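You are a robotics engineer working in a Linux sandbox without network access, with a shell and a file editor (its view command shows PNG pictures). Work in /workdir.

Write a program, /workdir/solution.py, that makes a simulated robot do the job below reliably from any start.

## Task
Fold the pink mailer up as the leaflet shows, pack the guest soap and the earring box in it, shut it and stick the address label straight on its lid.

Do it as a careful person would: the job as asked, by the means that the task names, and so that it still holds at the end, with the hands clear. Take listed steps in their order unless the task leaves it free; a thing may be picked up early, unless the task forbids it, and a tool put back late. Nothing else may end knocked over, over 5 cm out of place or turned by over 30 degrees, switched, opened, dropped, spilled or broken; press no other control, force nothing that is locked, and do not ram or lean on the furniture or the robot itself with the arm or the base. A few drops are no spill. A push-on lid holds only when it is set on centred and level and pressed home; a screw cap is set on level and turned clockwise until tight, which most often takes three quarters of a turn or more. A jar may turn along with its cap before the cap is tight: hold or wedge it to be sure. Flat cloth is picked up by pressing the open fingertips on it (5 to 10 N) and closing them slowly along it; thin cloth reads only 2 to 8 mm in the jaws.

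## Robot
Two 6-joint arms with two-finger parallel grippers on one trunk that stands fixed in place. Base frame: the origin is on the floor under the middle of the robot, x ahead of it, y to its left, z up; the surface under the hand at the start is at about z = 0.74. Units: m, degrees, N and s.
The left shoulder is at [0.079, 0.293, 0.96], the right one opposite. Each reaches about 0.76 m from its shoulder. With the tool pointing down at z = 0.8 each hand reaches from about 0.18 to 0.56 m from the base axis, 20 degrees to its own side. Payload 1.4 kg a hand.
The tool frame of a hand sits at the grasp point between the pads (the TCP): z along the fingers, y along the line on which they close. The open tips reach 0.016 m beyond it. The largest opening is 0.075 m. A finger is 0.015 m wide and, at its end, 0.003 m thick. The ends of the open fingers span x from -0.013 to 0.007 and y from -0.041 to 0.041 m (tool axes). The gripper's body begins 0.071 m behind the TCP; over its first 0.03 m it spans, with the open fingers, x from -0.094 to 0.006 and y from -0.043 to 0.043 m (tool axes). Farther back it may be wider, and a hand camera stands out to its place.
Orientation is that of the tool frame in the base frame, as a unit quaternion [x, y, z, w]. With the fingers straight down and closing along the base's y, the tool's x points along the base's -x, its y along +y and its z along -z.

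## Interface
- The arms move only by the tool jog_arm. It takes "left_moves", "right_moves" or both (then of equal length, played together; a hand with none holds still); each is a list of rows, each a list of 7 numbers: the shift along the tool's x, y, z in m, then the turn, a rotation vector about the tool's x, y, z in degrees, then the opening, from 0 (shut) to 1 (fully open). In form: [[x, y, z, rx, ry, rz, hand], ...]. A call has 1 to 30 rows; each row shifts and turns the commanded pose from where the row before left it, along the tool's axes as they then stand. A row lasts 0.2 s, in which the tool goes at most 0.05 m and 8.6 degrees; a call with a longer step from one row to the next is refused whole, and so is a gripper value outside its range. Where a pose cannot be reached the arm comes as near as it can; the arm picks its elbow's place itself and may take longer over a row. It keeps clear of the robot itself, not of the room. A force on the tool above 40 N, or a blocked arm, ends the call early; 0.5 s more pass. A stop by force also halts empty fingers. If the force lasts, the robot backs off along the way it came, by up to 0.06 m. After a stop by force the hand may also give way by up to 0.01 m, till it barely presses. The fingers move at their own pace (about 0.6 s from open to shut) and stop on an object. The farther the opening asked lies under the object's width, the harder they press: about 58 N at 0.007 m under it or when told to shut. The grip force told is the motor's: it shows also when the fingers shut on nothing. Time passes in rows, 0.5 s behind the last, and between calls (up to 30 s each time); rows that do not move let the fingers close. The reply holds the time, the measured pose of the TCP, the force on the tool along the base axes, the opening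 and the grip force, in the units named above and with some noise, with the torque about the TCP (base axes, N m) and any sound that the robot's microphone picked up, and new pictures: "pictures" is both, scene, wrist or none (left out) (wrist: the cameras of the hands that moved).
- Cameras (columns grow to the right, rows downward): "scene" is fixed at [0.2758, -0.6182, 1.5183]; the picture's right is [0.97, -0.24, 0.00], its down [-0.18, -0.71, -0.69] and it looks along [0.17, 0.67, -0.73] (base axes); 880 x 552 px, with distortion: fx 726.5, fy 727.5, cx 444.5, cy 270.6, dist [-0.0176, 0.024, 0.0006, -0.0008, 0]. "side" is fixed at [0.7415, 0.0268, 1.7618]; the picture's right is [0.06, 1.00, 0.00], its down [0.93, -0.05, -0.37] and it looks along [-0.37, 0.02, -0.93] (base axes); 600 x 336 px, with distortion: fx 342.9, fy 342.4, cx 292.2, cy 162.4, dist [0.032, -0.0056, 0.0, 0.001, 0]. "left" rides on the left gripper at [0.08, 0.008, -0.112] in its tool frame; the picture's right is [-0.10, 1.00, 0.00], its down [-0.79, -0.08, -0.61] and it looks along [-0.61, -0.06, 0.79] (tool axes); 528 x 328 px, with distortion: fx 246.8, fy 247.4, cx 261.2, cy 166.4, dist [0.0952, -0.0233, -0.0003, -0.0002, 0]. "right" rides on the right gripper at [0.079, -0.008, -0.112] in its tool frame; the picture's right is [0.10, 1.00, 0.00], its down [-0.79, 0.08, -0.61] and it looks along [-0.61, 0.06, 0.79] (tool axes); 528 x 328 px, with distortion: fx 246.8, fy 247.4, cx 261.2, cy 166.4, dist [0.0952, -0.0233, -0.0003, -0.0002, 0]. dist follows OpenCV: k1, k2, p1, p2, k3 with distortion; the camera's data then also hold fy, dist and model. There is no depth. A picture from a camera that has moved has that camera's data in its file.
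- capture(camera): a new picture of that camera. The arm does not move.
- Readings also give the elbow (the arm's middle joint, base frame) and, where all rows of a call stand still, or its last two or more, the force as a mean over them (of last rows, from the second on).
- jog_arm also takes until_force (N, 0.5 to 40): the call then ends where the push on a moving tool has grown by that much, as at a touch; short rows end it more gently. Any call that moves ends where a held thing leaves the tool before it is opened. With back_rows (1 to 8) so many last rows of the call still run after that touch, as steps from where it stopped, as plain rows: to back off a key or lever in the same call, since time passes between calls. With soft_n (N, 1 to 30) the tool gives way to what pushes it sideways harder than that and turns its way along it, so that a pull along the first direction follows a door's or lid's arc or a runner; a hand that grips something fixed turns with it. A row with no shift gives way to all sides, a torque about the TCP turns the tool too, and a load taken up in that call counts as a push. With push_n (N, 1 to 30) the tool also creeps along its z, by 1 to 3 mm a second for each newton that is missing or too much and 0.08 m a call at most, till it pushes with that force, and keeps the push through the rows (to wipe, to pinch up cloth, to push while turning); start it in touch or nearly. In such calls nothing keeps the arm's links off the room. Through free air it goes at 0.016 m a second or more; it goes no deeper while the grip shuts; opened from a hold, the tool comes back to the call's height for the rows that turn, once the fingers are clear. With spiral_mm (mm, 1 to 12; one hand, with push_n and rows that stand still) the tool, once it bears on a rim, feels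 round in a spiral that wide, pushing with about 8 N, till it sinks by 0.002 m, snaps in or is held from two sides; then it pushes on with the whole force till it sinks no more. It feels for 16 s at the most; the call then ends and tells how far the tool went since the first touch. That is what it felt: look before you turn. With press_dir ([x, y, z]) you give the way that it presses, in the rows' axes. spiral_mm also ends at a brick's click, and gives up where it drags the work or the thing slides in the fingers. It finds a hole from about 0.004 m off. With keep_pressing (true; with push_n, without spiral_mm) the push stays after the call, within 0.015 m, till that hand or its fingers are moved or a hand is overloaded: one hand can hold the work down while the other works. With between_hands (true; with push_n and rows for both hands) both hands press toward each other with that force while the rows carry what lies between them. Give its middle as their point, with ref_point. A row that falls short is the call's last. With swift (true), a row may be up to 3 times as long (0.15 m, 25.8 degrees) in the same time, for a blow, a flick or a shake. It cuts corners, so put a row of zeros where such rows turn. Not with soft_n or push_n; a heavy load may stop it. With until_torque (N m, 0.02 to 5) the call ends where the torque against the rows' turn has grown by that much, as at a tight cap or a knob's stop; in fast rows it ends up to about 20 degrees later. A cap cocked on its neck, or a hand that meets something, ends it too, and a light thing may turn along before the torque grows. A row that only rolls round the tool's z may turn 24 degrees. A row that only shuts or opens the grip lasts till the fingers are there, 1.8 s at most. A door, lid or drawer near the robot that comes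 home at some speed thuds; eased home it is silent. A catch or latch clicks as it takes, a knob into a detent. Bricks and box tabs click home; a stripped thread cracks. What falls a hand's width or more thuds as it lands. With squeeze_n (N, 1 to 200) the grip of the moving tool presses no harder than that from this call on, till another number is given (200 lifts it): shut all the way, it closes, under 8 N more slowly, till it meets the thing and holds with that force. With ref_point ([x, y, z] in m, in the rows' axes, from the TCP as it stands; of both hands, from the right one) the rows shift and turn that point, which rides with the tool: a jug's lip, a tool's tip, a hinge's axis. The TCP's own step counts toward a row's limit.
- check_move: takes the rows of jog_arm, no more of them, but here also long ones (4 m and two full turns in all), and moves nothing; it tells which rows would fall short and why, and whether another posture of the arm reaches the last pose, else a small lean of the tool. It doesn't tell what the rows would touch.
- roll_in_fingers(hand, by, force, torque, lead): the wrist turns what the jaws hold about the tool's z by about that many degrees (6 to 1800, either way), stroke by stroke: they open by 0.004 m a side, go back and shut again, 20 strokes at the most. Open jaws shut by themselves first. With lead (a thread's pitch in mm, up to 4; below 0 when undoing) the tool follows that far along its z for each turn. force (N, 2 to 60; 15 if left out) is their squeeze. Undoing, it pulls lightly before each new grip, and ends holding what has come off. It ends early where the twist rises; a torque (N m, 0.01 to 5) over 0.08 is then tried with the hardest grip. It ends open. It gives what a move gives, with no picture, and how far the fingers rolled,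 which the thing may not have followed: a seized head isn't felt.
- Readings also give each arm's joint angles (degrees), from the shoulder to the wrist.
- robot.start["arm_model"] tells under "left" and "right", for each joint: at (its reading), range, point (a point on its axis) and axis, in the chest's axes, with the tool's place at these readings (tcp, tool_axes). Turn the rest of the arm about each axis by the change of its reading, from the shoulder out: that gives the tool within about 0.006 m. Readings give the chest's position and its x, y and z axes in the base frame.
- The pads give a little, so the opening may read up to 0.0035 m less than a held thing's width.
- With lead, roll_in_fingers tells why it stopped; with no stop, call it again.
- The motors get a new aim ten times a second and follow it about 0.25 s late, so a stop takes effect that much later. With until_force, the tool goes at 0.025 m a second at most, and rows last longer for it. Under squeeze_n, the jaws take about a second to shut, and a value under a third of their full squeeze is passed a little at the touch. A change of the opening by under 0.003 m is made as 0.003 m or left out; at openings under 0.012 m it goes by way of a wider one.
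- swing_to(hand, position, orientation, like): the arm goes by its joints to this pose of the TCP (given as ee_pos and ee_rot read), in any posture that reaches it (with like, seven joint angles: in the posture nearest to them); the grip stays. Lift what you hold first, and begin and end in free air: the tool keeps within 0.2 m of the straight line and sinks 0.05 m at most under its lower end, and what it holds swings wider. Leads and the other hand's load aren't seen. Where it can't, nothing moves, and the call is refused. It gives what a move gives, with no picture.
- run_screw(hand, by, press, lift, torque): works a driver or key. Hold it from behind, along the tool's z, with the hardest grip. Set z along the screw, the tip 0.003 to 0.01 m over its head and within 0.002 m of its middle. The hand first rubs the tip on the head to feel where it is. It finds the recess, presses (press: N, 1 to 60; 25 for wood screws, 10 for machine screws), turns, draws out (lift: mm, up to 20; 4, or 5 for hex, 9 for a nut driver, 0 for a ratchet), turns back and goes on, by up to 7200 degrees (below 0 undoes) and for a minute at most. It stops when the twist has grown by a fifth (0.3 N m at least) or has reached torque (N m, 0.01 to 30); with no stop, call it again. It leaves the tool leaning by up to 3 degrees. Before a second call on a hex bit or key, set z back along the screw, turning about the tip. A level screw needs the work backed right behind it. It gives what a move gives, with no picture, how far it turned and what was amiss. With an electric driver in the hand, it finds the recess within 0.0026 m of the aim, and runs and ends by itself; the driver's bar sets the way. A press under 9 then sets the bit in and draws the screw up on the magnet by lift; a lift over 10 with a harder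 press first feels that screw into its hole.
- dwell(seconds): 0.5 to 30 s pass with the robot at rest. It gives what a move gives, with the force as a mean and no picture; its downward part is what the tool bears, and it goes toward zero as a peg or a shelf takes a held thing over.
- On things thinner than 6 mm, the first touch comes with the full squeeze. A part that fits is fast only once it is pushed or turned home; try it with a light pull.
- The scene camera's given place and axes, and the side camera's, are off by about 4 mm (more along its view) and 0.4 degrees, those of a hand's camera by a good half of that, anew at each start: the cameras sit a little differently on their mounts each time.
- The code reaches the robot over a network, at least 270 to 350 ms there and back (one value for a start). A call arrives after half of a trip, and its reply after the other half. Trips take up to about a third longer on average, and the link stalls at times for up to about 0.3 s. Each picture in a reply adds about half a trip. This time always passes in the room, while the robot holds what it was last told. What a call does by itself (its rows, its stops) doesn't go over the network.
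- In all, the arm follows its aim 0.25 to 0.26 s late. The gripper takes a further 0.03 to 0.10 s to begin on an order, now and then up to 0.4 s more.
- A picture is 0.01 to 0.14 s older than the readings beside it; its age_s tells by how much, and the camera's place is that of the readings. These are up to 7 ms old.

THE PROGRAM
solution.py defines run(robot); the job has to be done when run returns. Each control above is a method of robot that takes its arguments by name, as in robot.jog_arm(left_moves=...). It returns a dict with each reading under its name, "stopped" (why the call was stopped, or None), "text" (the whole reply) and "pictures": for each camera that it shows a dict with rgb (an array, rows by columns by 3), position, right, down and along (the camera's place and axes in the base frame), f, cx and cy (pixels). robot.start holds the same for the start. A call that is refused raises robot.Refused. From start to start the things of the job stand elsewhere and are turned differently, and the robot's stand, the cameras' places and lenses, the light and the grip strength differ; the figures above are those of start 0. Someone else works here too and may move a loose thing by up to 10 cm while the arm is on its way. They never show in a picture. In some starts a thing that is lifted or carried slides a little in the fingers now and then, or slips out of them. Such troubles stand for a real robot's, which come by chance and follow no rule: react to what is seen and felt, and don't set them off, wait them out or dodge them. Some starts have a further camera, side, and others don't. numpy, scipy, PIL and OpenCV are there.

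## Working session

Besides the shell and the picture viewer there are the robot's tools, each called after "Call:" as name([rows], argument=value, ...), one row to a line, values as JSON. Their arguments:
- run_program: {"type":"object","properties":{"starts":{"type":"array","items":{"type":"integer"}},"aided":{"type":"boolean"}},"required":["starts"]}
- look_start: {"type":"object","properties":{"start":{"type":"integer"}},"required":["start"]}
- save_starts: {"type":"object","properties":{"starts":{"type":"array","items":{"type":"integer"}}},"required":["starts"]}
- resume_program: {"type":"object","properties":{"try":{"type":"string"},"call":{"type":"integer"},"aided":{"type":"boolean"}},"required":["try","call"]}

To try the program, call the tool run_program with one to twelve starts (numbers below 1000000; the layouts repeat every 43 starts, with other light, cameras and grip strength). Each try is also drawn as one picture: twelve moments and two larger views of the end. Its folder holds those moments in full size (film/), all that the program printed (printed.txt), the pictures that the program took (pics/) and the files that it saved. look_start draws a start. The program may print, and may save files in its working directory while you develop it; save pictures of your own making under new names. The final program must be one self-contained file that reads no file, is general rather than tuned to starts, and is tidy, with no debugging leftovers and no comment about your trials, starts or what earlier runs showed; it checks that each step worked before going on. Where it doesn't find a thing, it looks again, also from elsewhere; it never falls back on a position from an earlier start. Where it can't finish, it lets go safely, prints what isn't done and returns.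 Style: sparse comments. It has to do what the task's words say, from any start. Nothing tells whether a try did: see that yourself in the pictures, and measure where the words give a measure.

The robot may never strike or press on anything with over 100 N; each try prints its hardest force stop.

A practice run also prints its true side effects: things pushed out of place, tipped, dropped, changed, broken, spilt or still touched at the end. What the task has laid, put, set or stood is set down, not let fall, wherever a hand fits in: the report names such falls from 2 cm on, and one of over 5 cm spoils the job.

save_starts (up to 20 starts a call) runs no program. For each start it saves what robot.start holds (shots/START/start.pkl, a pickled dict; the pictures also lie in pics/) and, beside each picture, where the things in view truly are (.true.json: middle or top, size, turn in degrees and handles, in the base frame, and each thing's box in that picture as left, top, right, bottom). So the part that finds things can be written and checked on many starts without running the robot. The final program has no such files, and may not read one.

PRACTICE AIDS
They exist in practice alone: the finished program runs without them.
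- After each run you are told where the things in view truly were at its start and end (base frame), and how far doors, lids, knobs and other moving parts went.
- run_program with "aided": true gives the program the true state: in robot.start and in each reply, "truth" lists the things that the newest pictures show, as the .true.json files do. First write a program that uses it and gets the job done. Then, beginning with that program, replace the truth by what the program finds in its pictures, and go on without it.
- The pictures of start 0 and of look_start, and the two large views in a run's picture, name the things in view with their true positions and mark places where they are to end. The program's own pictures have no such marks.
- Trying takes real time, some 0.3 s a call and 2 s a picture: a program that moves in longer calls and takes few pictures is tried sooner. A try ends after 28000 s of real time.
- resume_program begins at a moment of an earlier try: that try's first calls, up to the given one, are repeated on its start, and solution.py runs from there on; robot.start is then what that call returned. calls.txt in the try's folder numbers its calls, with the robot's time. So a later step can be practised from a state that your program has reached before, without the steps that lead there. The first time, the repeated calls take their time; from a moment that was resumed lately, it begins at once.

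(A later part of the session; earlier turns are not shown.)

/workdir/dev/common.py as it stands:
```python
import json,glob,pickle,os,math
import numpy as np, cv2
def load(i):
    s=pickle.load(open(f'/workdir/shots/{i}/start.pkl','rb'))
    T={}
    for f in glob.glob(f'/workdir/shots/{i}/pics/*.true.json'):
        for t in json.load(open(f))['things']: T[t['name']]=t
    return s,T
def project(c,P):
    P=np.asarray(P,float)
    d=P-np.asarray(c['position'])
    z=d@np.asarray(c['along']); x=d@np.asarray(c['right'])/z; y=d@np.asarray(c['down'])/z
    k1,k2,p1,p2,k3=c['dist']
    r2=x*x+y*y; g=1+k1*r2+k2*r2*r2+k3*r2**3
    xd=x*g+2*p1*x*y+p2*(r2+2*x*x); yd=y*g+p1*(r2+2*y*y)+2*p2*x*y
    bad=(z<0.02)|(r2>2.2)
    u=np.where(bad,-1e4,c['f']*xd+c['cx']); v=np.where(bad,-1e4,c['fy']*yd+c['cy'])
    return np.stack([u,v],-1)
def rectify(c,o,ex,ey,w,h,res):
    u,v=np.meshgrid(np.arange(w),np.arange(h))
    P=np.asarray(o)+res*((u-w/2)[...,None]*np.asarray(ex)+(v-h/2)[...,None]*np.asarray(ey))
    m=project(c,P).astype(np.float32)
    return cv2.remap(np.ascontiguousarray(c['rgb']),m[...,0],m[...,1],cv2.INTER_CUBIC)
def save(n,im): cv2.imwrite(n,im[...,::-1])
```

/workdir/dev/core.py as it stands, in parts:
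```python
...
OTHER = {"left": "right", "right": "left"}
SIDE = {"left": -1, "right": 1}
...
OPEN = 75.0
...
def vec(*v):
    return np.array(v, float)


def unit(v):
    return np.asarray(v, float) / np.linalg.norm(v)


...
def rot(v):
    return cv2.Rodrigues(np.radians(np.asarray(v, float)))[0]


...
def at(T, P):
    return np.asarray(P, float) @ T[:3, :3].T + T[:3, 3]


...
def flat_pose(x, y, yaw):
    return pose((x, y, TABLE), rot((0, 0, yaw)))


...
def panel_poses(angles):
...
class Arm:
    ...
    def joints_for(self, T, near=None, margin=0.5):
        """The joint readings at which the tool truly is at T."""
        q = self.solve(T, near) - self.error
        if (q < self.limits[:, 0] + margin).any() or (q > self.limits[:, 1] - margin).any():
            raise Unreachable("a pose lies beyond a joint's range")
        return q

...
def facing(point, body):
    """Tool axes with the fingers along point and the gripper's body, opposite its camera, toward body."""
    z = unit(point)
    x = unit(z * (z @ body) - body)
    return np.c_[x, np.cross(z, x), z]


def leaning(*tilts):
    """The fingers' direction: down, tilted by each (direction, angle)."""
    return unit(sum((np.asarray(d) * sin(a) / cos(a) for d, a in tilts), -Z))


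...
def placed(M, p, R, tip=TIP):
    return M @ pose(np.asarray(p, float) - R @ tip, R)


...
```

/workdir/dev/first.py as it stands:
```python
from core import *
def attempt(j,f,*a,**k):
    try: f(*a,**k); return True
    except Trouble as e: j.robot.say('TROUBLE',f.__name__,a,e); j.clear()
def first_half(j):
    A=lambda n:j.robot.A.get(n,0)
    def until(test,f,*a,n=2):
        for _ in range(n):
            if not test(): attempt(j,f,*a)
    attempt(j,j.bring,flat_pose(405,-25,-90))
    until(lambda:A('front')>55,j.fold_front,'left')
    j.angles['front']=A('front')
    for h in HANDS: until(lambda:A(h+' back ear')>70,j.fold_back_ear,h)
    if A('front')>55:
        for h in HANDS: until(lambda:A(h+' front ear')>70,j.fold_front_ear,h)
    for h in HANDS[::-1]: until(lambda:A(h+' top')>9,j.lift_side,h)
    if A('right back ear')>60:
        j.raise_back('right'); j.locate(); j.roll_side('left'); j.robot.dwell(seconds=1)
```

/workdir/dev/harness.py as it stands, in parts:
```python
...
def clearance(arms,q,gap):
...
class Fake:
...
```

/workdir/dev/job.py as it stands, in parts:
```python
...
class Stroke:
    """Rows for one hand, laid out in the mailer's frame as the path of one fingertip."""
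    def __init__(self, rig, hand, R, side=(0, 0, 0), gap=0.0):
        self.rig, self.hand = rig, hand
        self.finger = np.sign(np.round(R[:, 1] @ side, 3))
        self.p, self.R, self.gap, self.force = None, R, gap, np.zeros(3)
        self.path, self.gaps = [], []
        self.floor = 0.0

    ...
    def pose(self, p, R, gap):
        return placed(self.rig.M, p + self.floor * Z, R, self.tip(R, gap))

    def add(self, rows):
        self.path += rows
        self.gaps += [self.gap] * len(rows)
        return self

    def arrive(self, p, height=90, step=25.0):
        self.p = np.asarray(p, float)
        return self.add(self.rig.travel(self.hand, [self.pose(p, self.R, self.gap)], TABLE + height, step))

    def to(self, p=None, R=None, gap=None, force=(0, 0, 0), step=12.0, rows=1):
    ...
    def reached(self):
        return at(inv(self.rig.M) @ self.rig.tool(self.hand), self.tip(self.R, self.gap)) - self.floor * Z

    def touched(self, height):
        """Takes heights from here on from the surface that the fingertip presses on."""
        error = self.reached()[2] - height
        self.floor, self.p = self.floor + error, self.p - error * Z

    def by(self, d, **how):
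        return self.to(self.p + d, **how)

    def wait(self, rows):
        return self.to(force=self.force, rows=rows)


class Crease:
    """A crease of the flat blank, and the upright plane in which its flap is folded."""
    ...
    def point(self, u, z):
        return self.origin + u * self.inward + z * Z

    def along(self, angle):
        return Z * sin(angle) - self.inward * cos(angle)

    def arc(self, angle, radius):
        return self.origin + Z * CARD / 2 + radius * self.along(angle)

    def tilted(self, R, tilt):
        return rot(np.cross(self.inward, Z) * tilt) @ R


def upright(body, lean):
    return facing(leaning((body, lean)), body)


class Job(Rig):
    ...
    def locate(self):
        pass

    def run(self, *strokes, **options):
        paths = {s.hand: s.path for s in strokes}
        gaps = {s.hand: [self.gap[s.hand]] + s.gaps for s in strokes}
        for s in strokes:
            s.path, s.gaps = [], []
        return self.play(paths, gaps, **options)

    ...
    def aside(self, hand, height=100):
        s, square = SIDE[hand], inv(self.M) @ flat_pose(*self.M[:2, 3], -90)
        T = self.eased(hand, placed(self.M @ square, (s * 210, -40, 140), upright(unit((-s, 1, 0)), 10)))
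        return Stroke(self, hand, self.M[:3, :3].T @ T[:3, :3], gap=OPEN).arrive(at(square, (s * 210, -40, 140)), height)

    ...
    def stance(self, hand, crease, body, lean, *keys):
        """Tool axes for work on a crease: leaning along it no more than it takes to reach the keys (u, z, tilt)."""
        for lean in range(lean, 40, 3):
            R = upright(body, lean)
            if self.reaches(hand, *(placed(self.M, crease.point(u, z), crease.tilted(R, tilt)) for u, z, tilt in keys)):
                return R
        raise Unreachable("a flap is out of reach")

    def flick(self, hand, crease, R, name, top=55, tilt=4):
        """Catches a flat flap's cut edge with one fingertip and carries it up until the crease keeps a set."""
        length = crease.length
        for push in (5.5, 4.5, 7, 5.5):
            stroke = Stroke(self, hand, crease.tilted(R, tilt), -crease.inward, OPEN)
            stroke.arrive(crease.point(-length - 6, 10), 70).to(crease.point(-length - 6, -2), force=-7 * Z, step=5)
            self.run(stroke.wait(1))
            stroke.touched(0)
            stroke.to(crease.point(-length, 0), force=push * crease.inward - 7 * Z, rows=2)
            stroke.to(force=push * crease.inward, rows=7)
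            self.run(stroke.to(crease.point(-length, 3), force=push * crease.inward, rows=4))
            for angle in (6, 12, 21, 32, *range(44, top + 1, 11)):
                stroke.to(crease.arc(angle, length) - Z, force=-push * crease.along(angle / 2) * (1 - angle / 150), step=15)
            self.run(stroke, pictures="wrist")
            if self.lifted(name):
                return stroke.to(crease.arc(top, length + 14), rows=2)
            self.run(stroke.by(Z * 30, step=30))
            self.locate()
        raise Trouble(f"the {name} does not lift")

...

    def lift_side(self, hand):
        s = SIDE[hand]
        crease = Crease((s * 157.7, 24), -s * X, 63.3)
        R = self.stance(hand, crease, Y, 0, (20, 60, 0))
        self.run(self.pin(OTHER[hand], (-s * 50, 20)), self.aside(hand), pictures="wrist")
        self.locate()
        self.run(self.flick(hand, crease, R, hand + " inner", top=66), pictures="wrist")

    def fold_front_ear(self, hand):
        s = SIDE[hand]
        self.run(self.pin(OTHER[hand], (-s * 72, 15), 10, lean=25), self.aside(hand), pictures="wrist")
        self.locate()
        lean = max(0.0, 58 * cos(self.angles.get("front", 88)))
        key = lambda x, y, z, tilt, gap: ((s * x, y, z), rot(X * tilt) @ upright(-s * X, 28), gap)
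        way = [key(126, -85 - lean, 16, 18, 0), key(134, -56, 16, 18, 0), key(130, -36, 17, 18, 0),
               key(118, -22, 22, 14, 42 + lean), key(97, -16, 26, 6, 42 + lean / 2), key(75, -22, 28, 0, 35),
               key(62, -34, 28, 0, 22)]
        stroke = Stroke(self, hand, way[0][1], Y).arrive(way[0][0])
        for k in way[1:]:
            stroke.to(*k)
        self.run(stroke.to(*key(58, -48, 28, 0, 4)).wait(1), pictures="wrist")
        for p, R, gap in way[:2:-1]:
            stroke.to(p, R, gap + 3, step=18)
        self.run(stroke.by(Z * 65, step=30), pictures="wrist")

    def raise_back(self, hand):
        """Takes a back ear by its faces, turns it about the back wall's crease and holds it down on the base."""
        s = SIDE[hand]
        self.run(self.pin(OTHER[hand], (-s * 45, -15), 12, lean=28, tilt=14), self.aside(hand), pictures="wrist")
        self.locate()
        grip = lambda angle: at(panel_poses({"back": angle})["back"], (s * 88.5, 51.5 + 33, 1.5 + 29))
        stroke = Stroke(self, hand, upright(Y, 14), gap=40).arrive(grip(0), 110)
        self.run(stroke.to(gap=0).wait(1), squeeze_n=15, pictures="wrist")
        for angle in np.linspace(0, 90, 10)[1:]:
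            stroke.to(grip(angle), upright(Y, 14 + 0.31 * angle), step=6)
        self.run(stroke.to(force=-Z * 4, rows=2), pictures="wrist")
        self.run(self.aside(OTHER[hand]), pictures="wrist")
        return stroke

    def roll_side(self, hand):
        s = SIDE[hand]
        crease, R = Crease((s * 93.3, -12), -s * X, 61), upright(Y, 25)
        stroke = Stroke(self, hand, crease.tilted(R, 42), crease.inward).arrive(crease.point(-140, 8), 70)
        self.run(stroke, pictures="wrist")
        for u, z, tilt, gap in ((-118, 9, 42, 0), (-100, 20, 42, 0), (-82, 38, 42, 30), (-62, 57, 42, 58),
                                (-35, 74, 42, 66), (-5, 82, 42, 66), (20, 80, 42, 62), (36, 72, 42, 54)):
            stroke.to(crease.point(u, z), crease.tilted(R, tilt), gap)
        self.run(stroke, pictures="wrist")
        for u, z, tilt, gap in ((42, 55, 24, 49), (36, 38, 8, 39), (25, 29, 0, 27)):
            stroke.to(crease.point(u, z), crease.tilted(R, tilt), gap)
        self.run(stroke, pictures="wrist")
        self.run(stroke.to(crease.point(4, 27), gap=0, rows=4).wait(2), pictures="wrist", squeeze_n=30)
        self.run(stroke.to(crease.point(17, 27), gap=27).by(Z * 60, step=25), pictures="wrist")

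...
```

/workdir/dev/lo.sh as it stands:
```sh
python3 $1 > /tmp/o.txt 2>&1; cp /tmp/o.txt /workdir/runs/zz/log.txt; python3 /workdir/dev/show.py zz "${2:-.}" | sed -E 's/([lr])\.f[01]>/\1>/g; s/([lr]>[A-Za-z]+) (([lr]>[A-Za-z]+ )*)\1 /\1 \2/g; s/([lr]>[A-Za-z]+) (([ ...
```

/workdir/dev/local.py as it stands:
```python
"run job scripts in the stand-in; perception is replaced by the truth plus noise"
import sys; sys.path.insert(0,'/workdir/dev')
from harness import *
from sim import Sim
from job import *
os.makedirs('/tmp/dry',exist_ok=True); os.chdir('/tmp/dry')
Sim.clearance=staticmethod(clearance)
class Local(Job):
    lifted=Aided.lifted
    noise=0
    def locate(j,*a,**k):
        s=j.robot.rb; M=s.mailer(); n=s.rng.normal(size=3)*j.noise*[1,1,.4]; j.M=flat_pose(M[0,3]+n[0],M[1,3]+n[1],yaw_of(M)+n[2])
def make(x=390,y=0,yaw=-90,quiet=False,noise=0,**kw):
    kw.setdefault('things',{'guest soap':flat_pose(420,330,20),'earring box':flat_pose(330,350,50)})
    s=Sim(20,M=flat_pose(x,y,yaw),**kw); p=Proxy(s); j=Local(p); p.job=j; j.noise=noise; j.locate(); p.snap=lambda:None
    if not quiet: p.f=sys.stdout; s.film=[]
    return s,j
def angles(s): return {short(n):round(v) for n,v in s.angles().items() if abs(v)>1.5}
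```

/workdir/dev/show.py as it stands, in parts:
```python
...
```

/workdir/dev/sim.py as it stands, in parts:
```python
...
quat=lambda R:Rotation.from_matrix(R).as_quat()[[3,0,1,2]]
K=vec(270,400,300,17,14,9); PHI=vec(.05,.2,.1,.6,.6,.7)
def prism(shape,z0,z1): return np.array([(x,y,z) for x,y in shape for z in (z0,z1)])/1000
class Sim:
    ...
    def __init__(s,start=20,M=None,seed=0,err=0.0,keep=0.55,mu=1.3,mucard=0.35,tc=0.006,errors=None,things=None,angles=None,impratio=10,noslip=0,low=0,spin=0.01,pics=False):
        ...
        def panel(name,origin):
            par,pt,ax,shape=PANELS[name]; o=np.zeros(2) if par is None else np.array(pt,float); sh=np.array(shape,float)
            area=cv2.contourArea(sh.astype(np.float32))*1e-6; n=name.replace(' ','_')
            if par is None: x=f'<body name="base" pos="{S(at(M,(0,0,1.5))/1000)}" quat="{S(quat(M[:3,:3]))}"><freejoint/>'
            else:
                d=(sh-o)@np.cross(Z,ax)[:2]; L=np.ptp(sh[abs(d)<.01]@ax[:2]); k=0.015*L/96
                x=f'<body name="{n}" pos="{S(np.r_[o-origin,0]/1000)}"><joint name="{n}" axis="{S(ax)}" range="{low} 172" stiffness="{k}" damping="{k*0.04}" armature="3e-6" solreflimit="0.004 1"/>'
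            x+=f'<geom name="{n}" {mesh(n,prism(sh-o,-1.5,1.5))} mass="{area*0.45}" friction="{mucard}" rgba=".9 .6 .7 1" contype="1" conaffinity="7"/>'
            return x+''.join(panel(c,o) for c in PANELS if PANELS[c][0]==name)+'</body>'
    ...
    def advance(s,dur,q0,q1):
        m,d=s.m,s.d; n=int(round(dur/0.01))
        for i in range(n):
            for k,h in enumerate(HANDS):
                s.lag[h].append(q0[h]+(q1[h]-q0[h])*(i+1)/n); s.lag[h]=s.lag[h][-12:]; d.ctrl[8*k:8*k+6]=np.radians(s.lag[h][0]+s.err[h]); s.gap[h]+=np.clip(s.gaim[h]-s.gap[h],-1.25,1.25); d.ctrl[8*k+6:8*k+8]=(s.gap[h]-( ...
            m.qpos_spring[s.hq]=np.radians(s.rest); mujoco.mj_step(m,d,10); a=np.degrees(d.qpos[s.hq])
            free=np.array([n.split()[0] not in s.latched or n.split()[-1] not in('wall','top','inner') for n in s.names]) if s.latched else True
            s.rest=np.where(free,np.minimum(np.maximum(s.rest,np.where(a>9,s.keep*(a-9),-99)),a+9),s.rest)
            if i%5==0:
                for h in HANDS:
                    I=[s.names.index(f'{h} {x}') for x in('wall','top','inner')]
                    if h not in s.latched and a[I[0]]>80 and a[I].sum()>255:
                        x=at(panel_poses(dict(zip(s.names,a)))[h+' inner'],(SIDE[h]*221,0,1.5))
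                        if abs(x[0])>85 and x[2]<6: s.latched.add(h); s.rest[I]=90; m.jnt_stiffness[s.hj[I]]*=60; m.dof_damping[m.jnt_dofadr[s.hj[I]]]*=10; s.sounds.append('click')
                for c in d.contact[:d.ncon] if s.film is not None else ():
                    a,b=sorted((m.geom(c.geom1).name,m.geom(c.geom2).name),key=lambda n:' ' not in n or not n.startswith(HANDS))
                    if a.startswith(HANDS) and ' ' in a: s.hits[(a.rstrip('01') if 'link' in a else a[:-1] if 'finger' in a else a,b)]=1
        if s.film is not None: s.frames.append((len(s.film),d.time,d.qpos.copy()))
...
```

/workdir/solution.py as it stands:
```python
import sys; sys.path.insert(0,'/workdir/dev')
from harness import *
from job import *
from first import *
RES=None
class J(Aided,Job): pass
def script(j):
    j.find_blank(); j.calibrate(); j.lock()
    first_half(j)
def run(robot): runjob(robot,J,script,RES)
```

```bash
cd /workdir && for k in 20 18 38 33; do python3 dev/show.py 024_start$k 'flick:188|fold_back_ear|lift_side:231' | grep -A12 -m1 fold_back_ear | sed -E 's/.*(fold_back_ear|lift_side).*/|/; s/.*flick:188.*M\([^)]*\)(.*)/[\1]/' | tr '\n' ' ' | cut -c1-250; echo; done
python3 - <<'E'
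s=open('dev/job.py').read()
old=s[s.index('    def flick(self'):s.index('    def lift_side(')]
new='''    def catch(self, hand, crease, R, pin, push=6):
        """Sets one fingertip on the table and lets it slide up against a flat flap's cut edge."""
        length = crease.length
        stroke = Stroke(self, hand, crease.tilted(R, 4), -crease.inward, OPEN)
        stroke.arrive(crease.point(-length - 6, 10), 70).to(crease.point(-length - 6, -2), force=-7 * Z, step=5)
        self.run(stroke.wait(1))
        stroke.touched(0)
        stroke.to(crease.point(-length, 0), force=push * crease.inward - 7 * Z, rows=2)
        stroke.to(force=push * crease.inward - Z, rows=5)
        self.brace(pin, stroke)
        return stroke

    def brace(self, pin, stroke, share=0.6):
        """Lets the pinning hand lean against the stroke's push, row by row."""
        for force in stroke.forces[len(pin.path):]:
            pin.to(force=pin.force * Z - share * force * (1, 1, 0), rows=1, step=200)

    def carry(self, stroke, pin, crease, R, keys):
        """Takes a caught flap through the keys: angle, radius less its length, thrust along it, push across it."""
        for angle, short, thrust, push in keys:
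            force = push * crease.along(angle + 90) - thrust * crease.along(angle)
            tilt, gap = np.interp(angle, (60, 120), (4, 20)), np.interp(angle, (45, 100), (OPEN, 25))
            stroke.to(crease.arc(angle, crease.length - short) - Z, crease.tilted(R, tilt), gap, force, step=18)
        self.brace(pin, stroke)

    def let_up(self, stroke, pin, crease):
        for angle in range(155, 60, -20):
            stroke.to(crease.arc(angle, crease.length - 8), step=20)
        stroke.to(crease.arc(70, crease.length + 25), step=20)
        self.brace(pin, stroke)
        self.run(stroke, pin, pictures="wrist")

    def fold_back_ear(self, hand, thrust=10):
        s = SIDE[hand]
        crease = Crease((s * 90, 76), -s * X, 49)
        R = self.stance(hand, crease, Y, 3, (30, 50, 0), (60, 5, 20))
        pin = self.pin(OTHER[hand], (-s * 55, 80), 18, lean=28)
        self.run(pin, self.aside(hand), pictures="wrist")
        self.locate()
        pin.stay()
        stroke = self.catch(hand, crease, R, pin)
        self.carry(stroke, pin, crease, R, ((8, 0, 0.8 * thrust, 1), (20, 0, thrust, 1), (35, 0, thrust, 1), (50, 0, 0.8 * thrust, 2)))
        self.run(stroke, pin, pictures="wrist")
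        self.carry(stroke, pin, crease, R, ((68, 0, 5, 2), (88, 4, 3, 2), (108, 9, 1, 2), (130, 10, 0, 2), (150, 10, 0, 2), (172, 10, 0, 6)))
        self.run(stroke, pin, pictures="wrist")
        self.let_up(stroke, pin, crease)

    def fold_front(self, hand, thrust=18):
        s = SIDE[hand]
        crease, R = Crease((s * 50, -51.5), Y, 60.5), upright(-s * X, 8)
        pin = self.pin(OTHER[hand], (-s * 0, 72), 22, lean=32, tilt=-10, heading=60)
        self.run(pin, self.aside(hand), pictures="wrist")
        self.locate()
        pin.stay()
        stroke = self.catch(hand, crease, R, pin)
        self.carry(stroke, pin, crease, R, ((8, 0, 8, 1), (18, 0, 11, 0), (28, 0, 12, 0)))
        self.run(stroke, pin, pictures="wrist")
        for keys in (((29, 0, thrust, 2), (30, 0, thrust, 3)), ((45, 0, 0.8 * thrust, 4), (60, 0, 0.6 * thrust, 4)),
                     ((75, 1, 8, 5), (90, 4, 6, 5)), ((105, 8, 4, 5), (120, 9, 2, 5)), ((135, 9, 0, 5), (150, 9, 0, 5)),
                     ((162, 9, 0, 6), (172, 9, 0, 10))):
            self.carry(stroke, pin, crease, upright(-s * X, 8 + keys[0][0] / 16), keys)
            self.run(stroke, pin, pictures="wrist")
        self.let_up(stroke, pin, crease)

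'''
s=s.replace(old,new)
old=s[s.index('    def lift_side('):s.index('    def fold_front_ear(')]
s=s.replace(old,'''    def lift_side(self, hand, thrust=6):
        s = SIDE[hand]
        crease = Crease((s * 157.7, 24), -s * X, 63.3)
        R = self.stance(hand, crease, Y, 0, (20, 60, 0))
        pin = self.pin(OTHER[hand], (-s * 50, 20), 15)
        self.run(pin, self.aside(hand), pictures="wrist")
        self.locate()
        pin.stay()
        stroke = self.catch(hand, crease, R, pin)
        self.carry(stroke, pin, crease, R, [(angle, 0, thrust * (1 - angle / 150), 1) for angle in (8, 18, 30, 44, 58, 70)])
        self.run(stroke, pin, pictures="wrist")
        stroke.to(crease.arc(70, crease.length + 20), rows=2)
        self.brace(pin, stroke)
        self.run(stroke, pin, pictures="wrist")

''')
old=s[s.index('    def raise_back('):s.index('    def roll_side(')]
s=s.replace(old,'''    def raise_back(self, hand):
        """Takes a back ear by its faces, turns it about the back wall's crease and holds it down on the base."""
        s = SIDE[hand]
        pin = self.pin(OTHER[hand], (-s * 35, -10), 25, lean=30, tilt=14)
        self.run(pin, self.aside(hand), pictures="wrist")
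        self.locate()
        pin.stay()
        grip = lambda angle: at(panel_poses({"back": angle})["back"], (s * 88.5, 51.5 + 36, 1.5 + 31))
        stroke = Stroke(self, hand, upright(Y, 14), gap=40).arrive(grip(0), 110)
        self.run(stroke.to(gap=0).wait(1), squeeze_n=25, pictures="wrist")
        for angle in range(15, 91, 15):
            force = 5 * unit(grip(angle + 1) - grip(angle))
            stroke.to(grip(angle), upright(Y, 14 + 0.31 * angle), force=force, step=6)
            self.brace(pin, stroke)
            self.run(stroke, pin, pictures="wrist" if angle % 30 == 0 else "none")
        self.run(stroke.to(force=-Z * 10, rows=2), pin.to(force=-Z * 20, rows=2), pictures="wrist")
        self.run(self.aside(OTHER[hand]), pictures="wrist")
        return stroke

''')
s=s.replace("self.path, self.gaps = [], []\n        self.floor","self.path, self.gaps, self.forces = [], [], []\n        self.floor")
s=s.replace("        self.gaps += [self.gap] * len(rows)\n","        self.gaps += [self.gap] * len(rows)\n        self.forces += [self.force] * len(rows)\n")
s=s.replace("s.path, s.gaps = [], []","s.path, s.gaps, s.forces = [], [], []")
s=s.replace('''    def by(self, d''','''    def stay(self):
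        """Goes on from where the fingertip now is."""
        self.p = self.reached() * (1, 1, 0) + self.p * Z

    def by(self, d''')
s=s.replace('''        paths = {s.hand: s.path for s in strokes}''','''        paths = {s.hand: s.path for s in strokes}''')
open('dev/job.py','w').write(s)
s=open('dev/sim.py').read()
s=s.replace("k=0.015*L/96","k=KPM*L*(0.5 if 'inner' in name or 'top' in name else 1)").replace('damping="{k*0.04}" armature="3e-6"','damping="{k*0.01}" armature="2e-5"')
s=s.replace("K=vec(270","KPM=0.0065; SAT=float(__import__('os').environ.get('SAT',12))\nK=vec(270")
s=s.replace("m.qpos_spring[s.hq]=np.radians(s.rest); mujoco","a=np.degrees(d.qpos[s.hq]); m.qpos_spring[s.hq]=np.radians(a-SAT*np.tanh((a-s.rest)/SAT)); mujoco")
open('dev/sim.py','w').write(s)
E
cat > /tmp/t.py <<'E'
import sys; sys.path.insert(0,'/workdir/dev')
from local import *
from first import *
s,j=make(405,-25,-90,impratio=10)
j.fold_front('left'); j.fold_back_ear('right'); j.lift_side('left'); j.raise_back('right')
E
time sh dev/lo.sh /tmp/t.py | sed -E 's/!! hits://; s/ ?[lr]\.f[01]>[A-Za-z]+//g' | cut -c1-170 | tail -45
```

```text
| [ LBE=8] [ LBE=60] | [ RBE=23] | [ RI=21 RT=34 RW=3] | [ LI=32 LT=27] | [ LI=30 LT=26 LW=12 RI=0] 75 222s raise_back:255 l[-42 -16 15] F[0 0 0] w0 r[207 -26 140] F[0 1 0] w75 M(21,-152,-64) STOP row 17 (left hand): the held thing left the tool; the

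| [ LBE=11] [ LBE=61] | [ RBE=50] | [ RI=33 RT=28] | [ RI=31 RT=27 RW=13] | [ LBE=91 LI=20 LT=42 LW=2] wall 943 

| [ LBE=4] [ LBE=60] | [ RBE=51] | [ RI=19 RT=28 RW=5] | [ RI=19 RT=36 RW=8] | [ LI=22 LT=38 LW=2] wall 867 

| [ LBE=13] | [ RBE=49] | [ RI=26 RT=34] | [ LI=19 LT=40 RI=0] wall 782 

== zz
1 4s fold_front:231 l[-209 -38 142] F[0 0 0] w75 r[0 75 4 ] F[0 0 22] w-2 M(-0,-0,0)  r>back 
2 8s catch:185 l[-46 -83 3] F[0 0 12] w75 M(-0,-0,0)  l>table r>back 
3 11s fold_front:236 l[-50 -69 28] F[-1 -11 1] w75 r[0 74 4 ] F[0 6 24] w-2 M(-1,2,-1,t7)  l>front l>table r>back B=7 F=4
4 12s fold_front:241 l[-55 -63 32] F[-3 -16 2] w76 r[1 74 4 ] F[1 11 23] w-2 M(-3,6,-3,t6)  l>front r>back F=8
5 14s fold_front:241 l[-41 -22 58] F[0 0 0] w61 r[1 73 4 ] F[1 5 23] w-2 M(-4,7,-4,t1)  l>front r>back B=1 F=0
6 15s fold_front:241 l[-45 -24 62 ] F[0 0 0] w34 r[1 72 4 ] F[0 2 22] w-2 M(-4,7,-4,t1)  r>back 
7 17s fold_front:241 l[-45 -11 52] F[0 0 0] w25 r[1 72 4] F[0 1 21] w-2 M(-4,6,-4,t1)  r>back 
8 18s fold_front:241 l[-50 6 32 ] F[0 0 0] w25 r[1 71 4] F[0 0 22] w-2 M(-4,6,-4,t1)  r>back 
9 20s fold_front:241 l[-54 2 9] F[-1 -1 7] w25 r[1 71 4] F[0 0 22] w-2 M(-4,6,-4)  l>base r>back 
10 22s let_up:210 l[-42 -69 88] F[0 0 0] w25 r[1 71 4] F[0 0 23] w-2 M(-4,6,-4,t1)  l>base r>back 
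11 26s fold_back_ear:217 l[-53 78 6] F[0 0 18] w-2 r[204 -40 140] F[0 0 0] w75 M(20,21,-4)  l>back l>base r>back NEAR (-14, 'body', 'finger', 5) 
12 29s catch:185 r[107 76 3] F[0 0 10] w75 M(0,0,-0)  l>back l>base r>table 
13 33s fold_back_ear:222 l[-76 51 6] F[-3 0 17] w-2 r[86 81 39] F[6 1 4] w71 M(0,1,1)  l>back l>base r>RBE r>table RBE=50
14 35s fold_back_ear:224 l[-76 51 6] F[0 0 17] w-2 r[40 78 13] F[1 0 7] w25 M(-0,1,1)  l>back l>base r>RBE RBE=172
15 37s let_up:210 l[-76 51 6] F[0 0 18] w-2 r[104 79 73] F[0 0 0] w25 M(-0,1,1)  l>back l>base r>RBE RBE=90
16 42s lift_side:249 l[-201 -49 140] F[0 0 0] w75 r[45 16 6] F[0 0 14] w-2 M(-3,-9,2)  l>back l>base r>base 
17 46s catch:185 l[-189 24 3 ] F[0 0 10] w75 M(0,0,0)  l>table r>base 
18 50s lift_side:254 l[-157 24 61] F[-2 0 3] w52 r[48 23 5] F[1 0 16] w-2 M(0,0,-0)  l>LI l>table r>base LI=50 LT=17
19 51s lift_side:257 l[-160 26 81] F[0 0 0] w52 r[48 23 5] F[0 0 16] w-2 M(0,0,-0)  l>LI r>base LI=23 LT=6
20 56s raise_back:280 l[-33 -11 6] F[0 0 26] w-2 r[205 -27 140] F[0 0 0] w75 M(2,-7,-1)  l>base r>base 
21 60s raise_back:285 r[90 91 35] F[2 -1 0] w2 M(0,-0,-0)  l>base r>RBE 
22 61s raise_back:290 l[-34 -6 6] F[1 -3 26] w-2 r[93 81 41] F[-1 4 -2] w2 M(1,-2,-1)  l>base r>RBE B=10
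23 63s raise_back:290 l[-34 -6 6] F[0 -2 25] w-2 r[95 68 45] F[5 3 -1] w2 M(2,-4,-3)  l>base r>RBE B=18
24 65s raise_back:290 l[-34 -7 6] F[0 -2 25] w-2 r[95 58 49] F[2 4 -1] w2 M(2,-5,-3)  l>base r>RBE B=27
25 66s raise_back:290 l[-34 -6 6] F[0 -2 25] w-2 r[95 49 50] F[2 5 2] w2 M(2,-6,-3)  l>base r>RBE B=36
26 68s raise_back:290 l[-34 -6 6] F[0 -2 25] w-2 r[95 41 50] F[4 4 6] w2 M(2,-6,-3)  l>base r>RBE B=43
27 70s raise_back:290 l[-34 -6 6] F[0 -2 27] w-2 r[94 34 48] F[2 4 8] w2 M(1,-7,-3)  l>base r>RBE B=50
28 71s raise_back:291 l[-34 -6 6] F[-1 0 21] w-2 r[94 33 46] F[2 1 12] w2 M(1,-7,-3)  l>base r>RBE 
29 75s raise_back:292 l[-202 -44 139] F[0 0 0] w75 M(-2,-14,-1)  l>base r>RBE B=48
real	0m19.316s
user	0m18.994s
sys	0m0.108s
```

```bash
cd /workdir && cat > /tmp/t.py <<'E'
import sys; sys.path.insert(0,'/workdir/dev')
from harness import *
from job import *
import itertools
f=Fake(20); j=Job(f); j.M=flat_pose(410,-25,-90)
def q(h,T):
    try: return j.arms[h].joints_for(T,margin=3)
    except Unreachable: return None
res=[]
for fx,fl in itertools.product((-50,-70),(8,14)):
    cr=Crease((fx,-51.5),Y,60.5); Q=[]
    for p,t,g in ((cr.point(-60,0),4,75),(cr.arc(45,60),4,75),(cr.arc(125,52),20,22)):
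        R=cr.tilted(upright(X,fl),t); st=Stroke(j,'left',R,-Y,g); Q.append((q('left',st.pose(p,R,g)),g))
    for dx,lean,ly,head in itertools.product((50,65,80),(35,45),(-20,-10,0),(45,60,75,90)):
        p=(fx+dx,20,3); Rp=facing(leaning((-X,lean),(Y,ly)),rot(-Z*head)@-X); qr=q('right',placed(j.M,p,Rp))
        if qr is None or any(x is None for x,g in Q): continue
        res.append((min(clearance(j.arms,{'left':x,'right':qr},{'left':g,'right':0})+(i,) for i,(x,g) in enumerate(Q)),fx,fl,dx,lean,ly,head))
for dx in (50,65,80):
  for lean in (35,45):
    for r in sorted([r for r in res if r[3]==dx and r[4]==lean],key=lambda r:-r[0][0])[:2]: print(r)
E
python3 /tmp/t.py
```

```text
((55, 'tip', 'finger', 2), -50, 14, 50, 35, -20, 75)
((55, 'tip', 'finger', 2), -70, 14, 50, 35, -20, 75)
((61, 'finger', 'tip', 0), -50, 14, 50, 45, -20, 90)
((61, 'finger', 'tip', 0), -70, 14, 50, 45, -20, 90)
((65, 'fore', 'trunk', 2), -70, 14, 65, 35, -20, 60)
((65, 'fore', 'trunk', 2), -70, 14, 65, 35, -20, 75)
((65, 'fore', 'trunk', 2), -70, 14, 65, 45, -20, 45)
((65, 'fore', 'trunk', 2), -70, 14, 65, 45, -20, 60)
((65, 'fore', 'trunk', 2), -70, 14, 80, 35, -20, 45)
((65, 'fore', 'trunk', 2), -70, 14, 80, 35, -20, 60)
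((65, 'fore', 'trunk', 2), -70, 14, 80, 45, -20, 45)
((65, 'fore', 'trunk', 2), -70, 14, 80, 45, -20, 60)
```

```bash
cd /workdir && ls && ls dev && wc -l dev/*.py solution.py
```

```text
dev
out
pics
runs
shots
solution.py
start0
__pycache__
common.py
core.py
dry.py
exp.py
first.py
fric.py
geom.py
harness.py
job.py
job_old.py
kfit.py
kin.py
lib.py
lo.sh
local.py
outl.py
replay.py
sheet.py
show.py
sim.py
stiff.py
summ.py
t_fing.py
t_fing2.py
wfit.py
    24 dev/common.py
   598 dev/core.py
     4 dev/dry.py
    96 dev/exp.py
    18 dev/first.py
    29 dev/fric.py
    26 dev/geom.py
   123 dev/harness.py
   351 dev/job.py
   155 dev/job_old.py
    24 dev/kfit.py
    24 dev/kin.py
    74 dev/lib.py
    18 dev/local.py
    59 dev/outl.py
    16 dev/replay.py
    20 dev/sheet.py
    11 dev/show.py
   142 dev/sim.py
    22 dev/stiff.py
    15 dev/summ.py
    26 dev/t_fing.py
    15 dev/t_fing2.py
    35 dev/wfit.py
    10 solution.py
  1935 total
```

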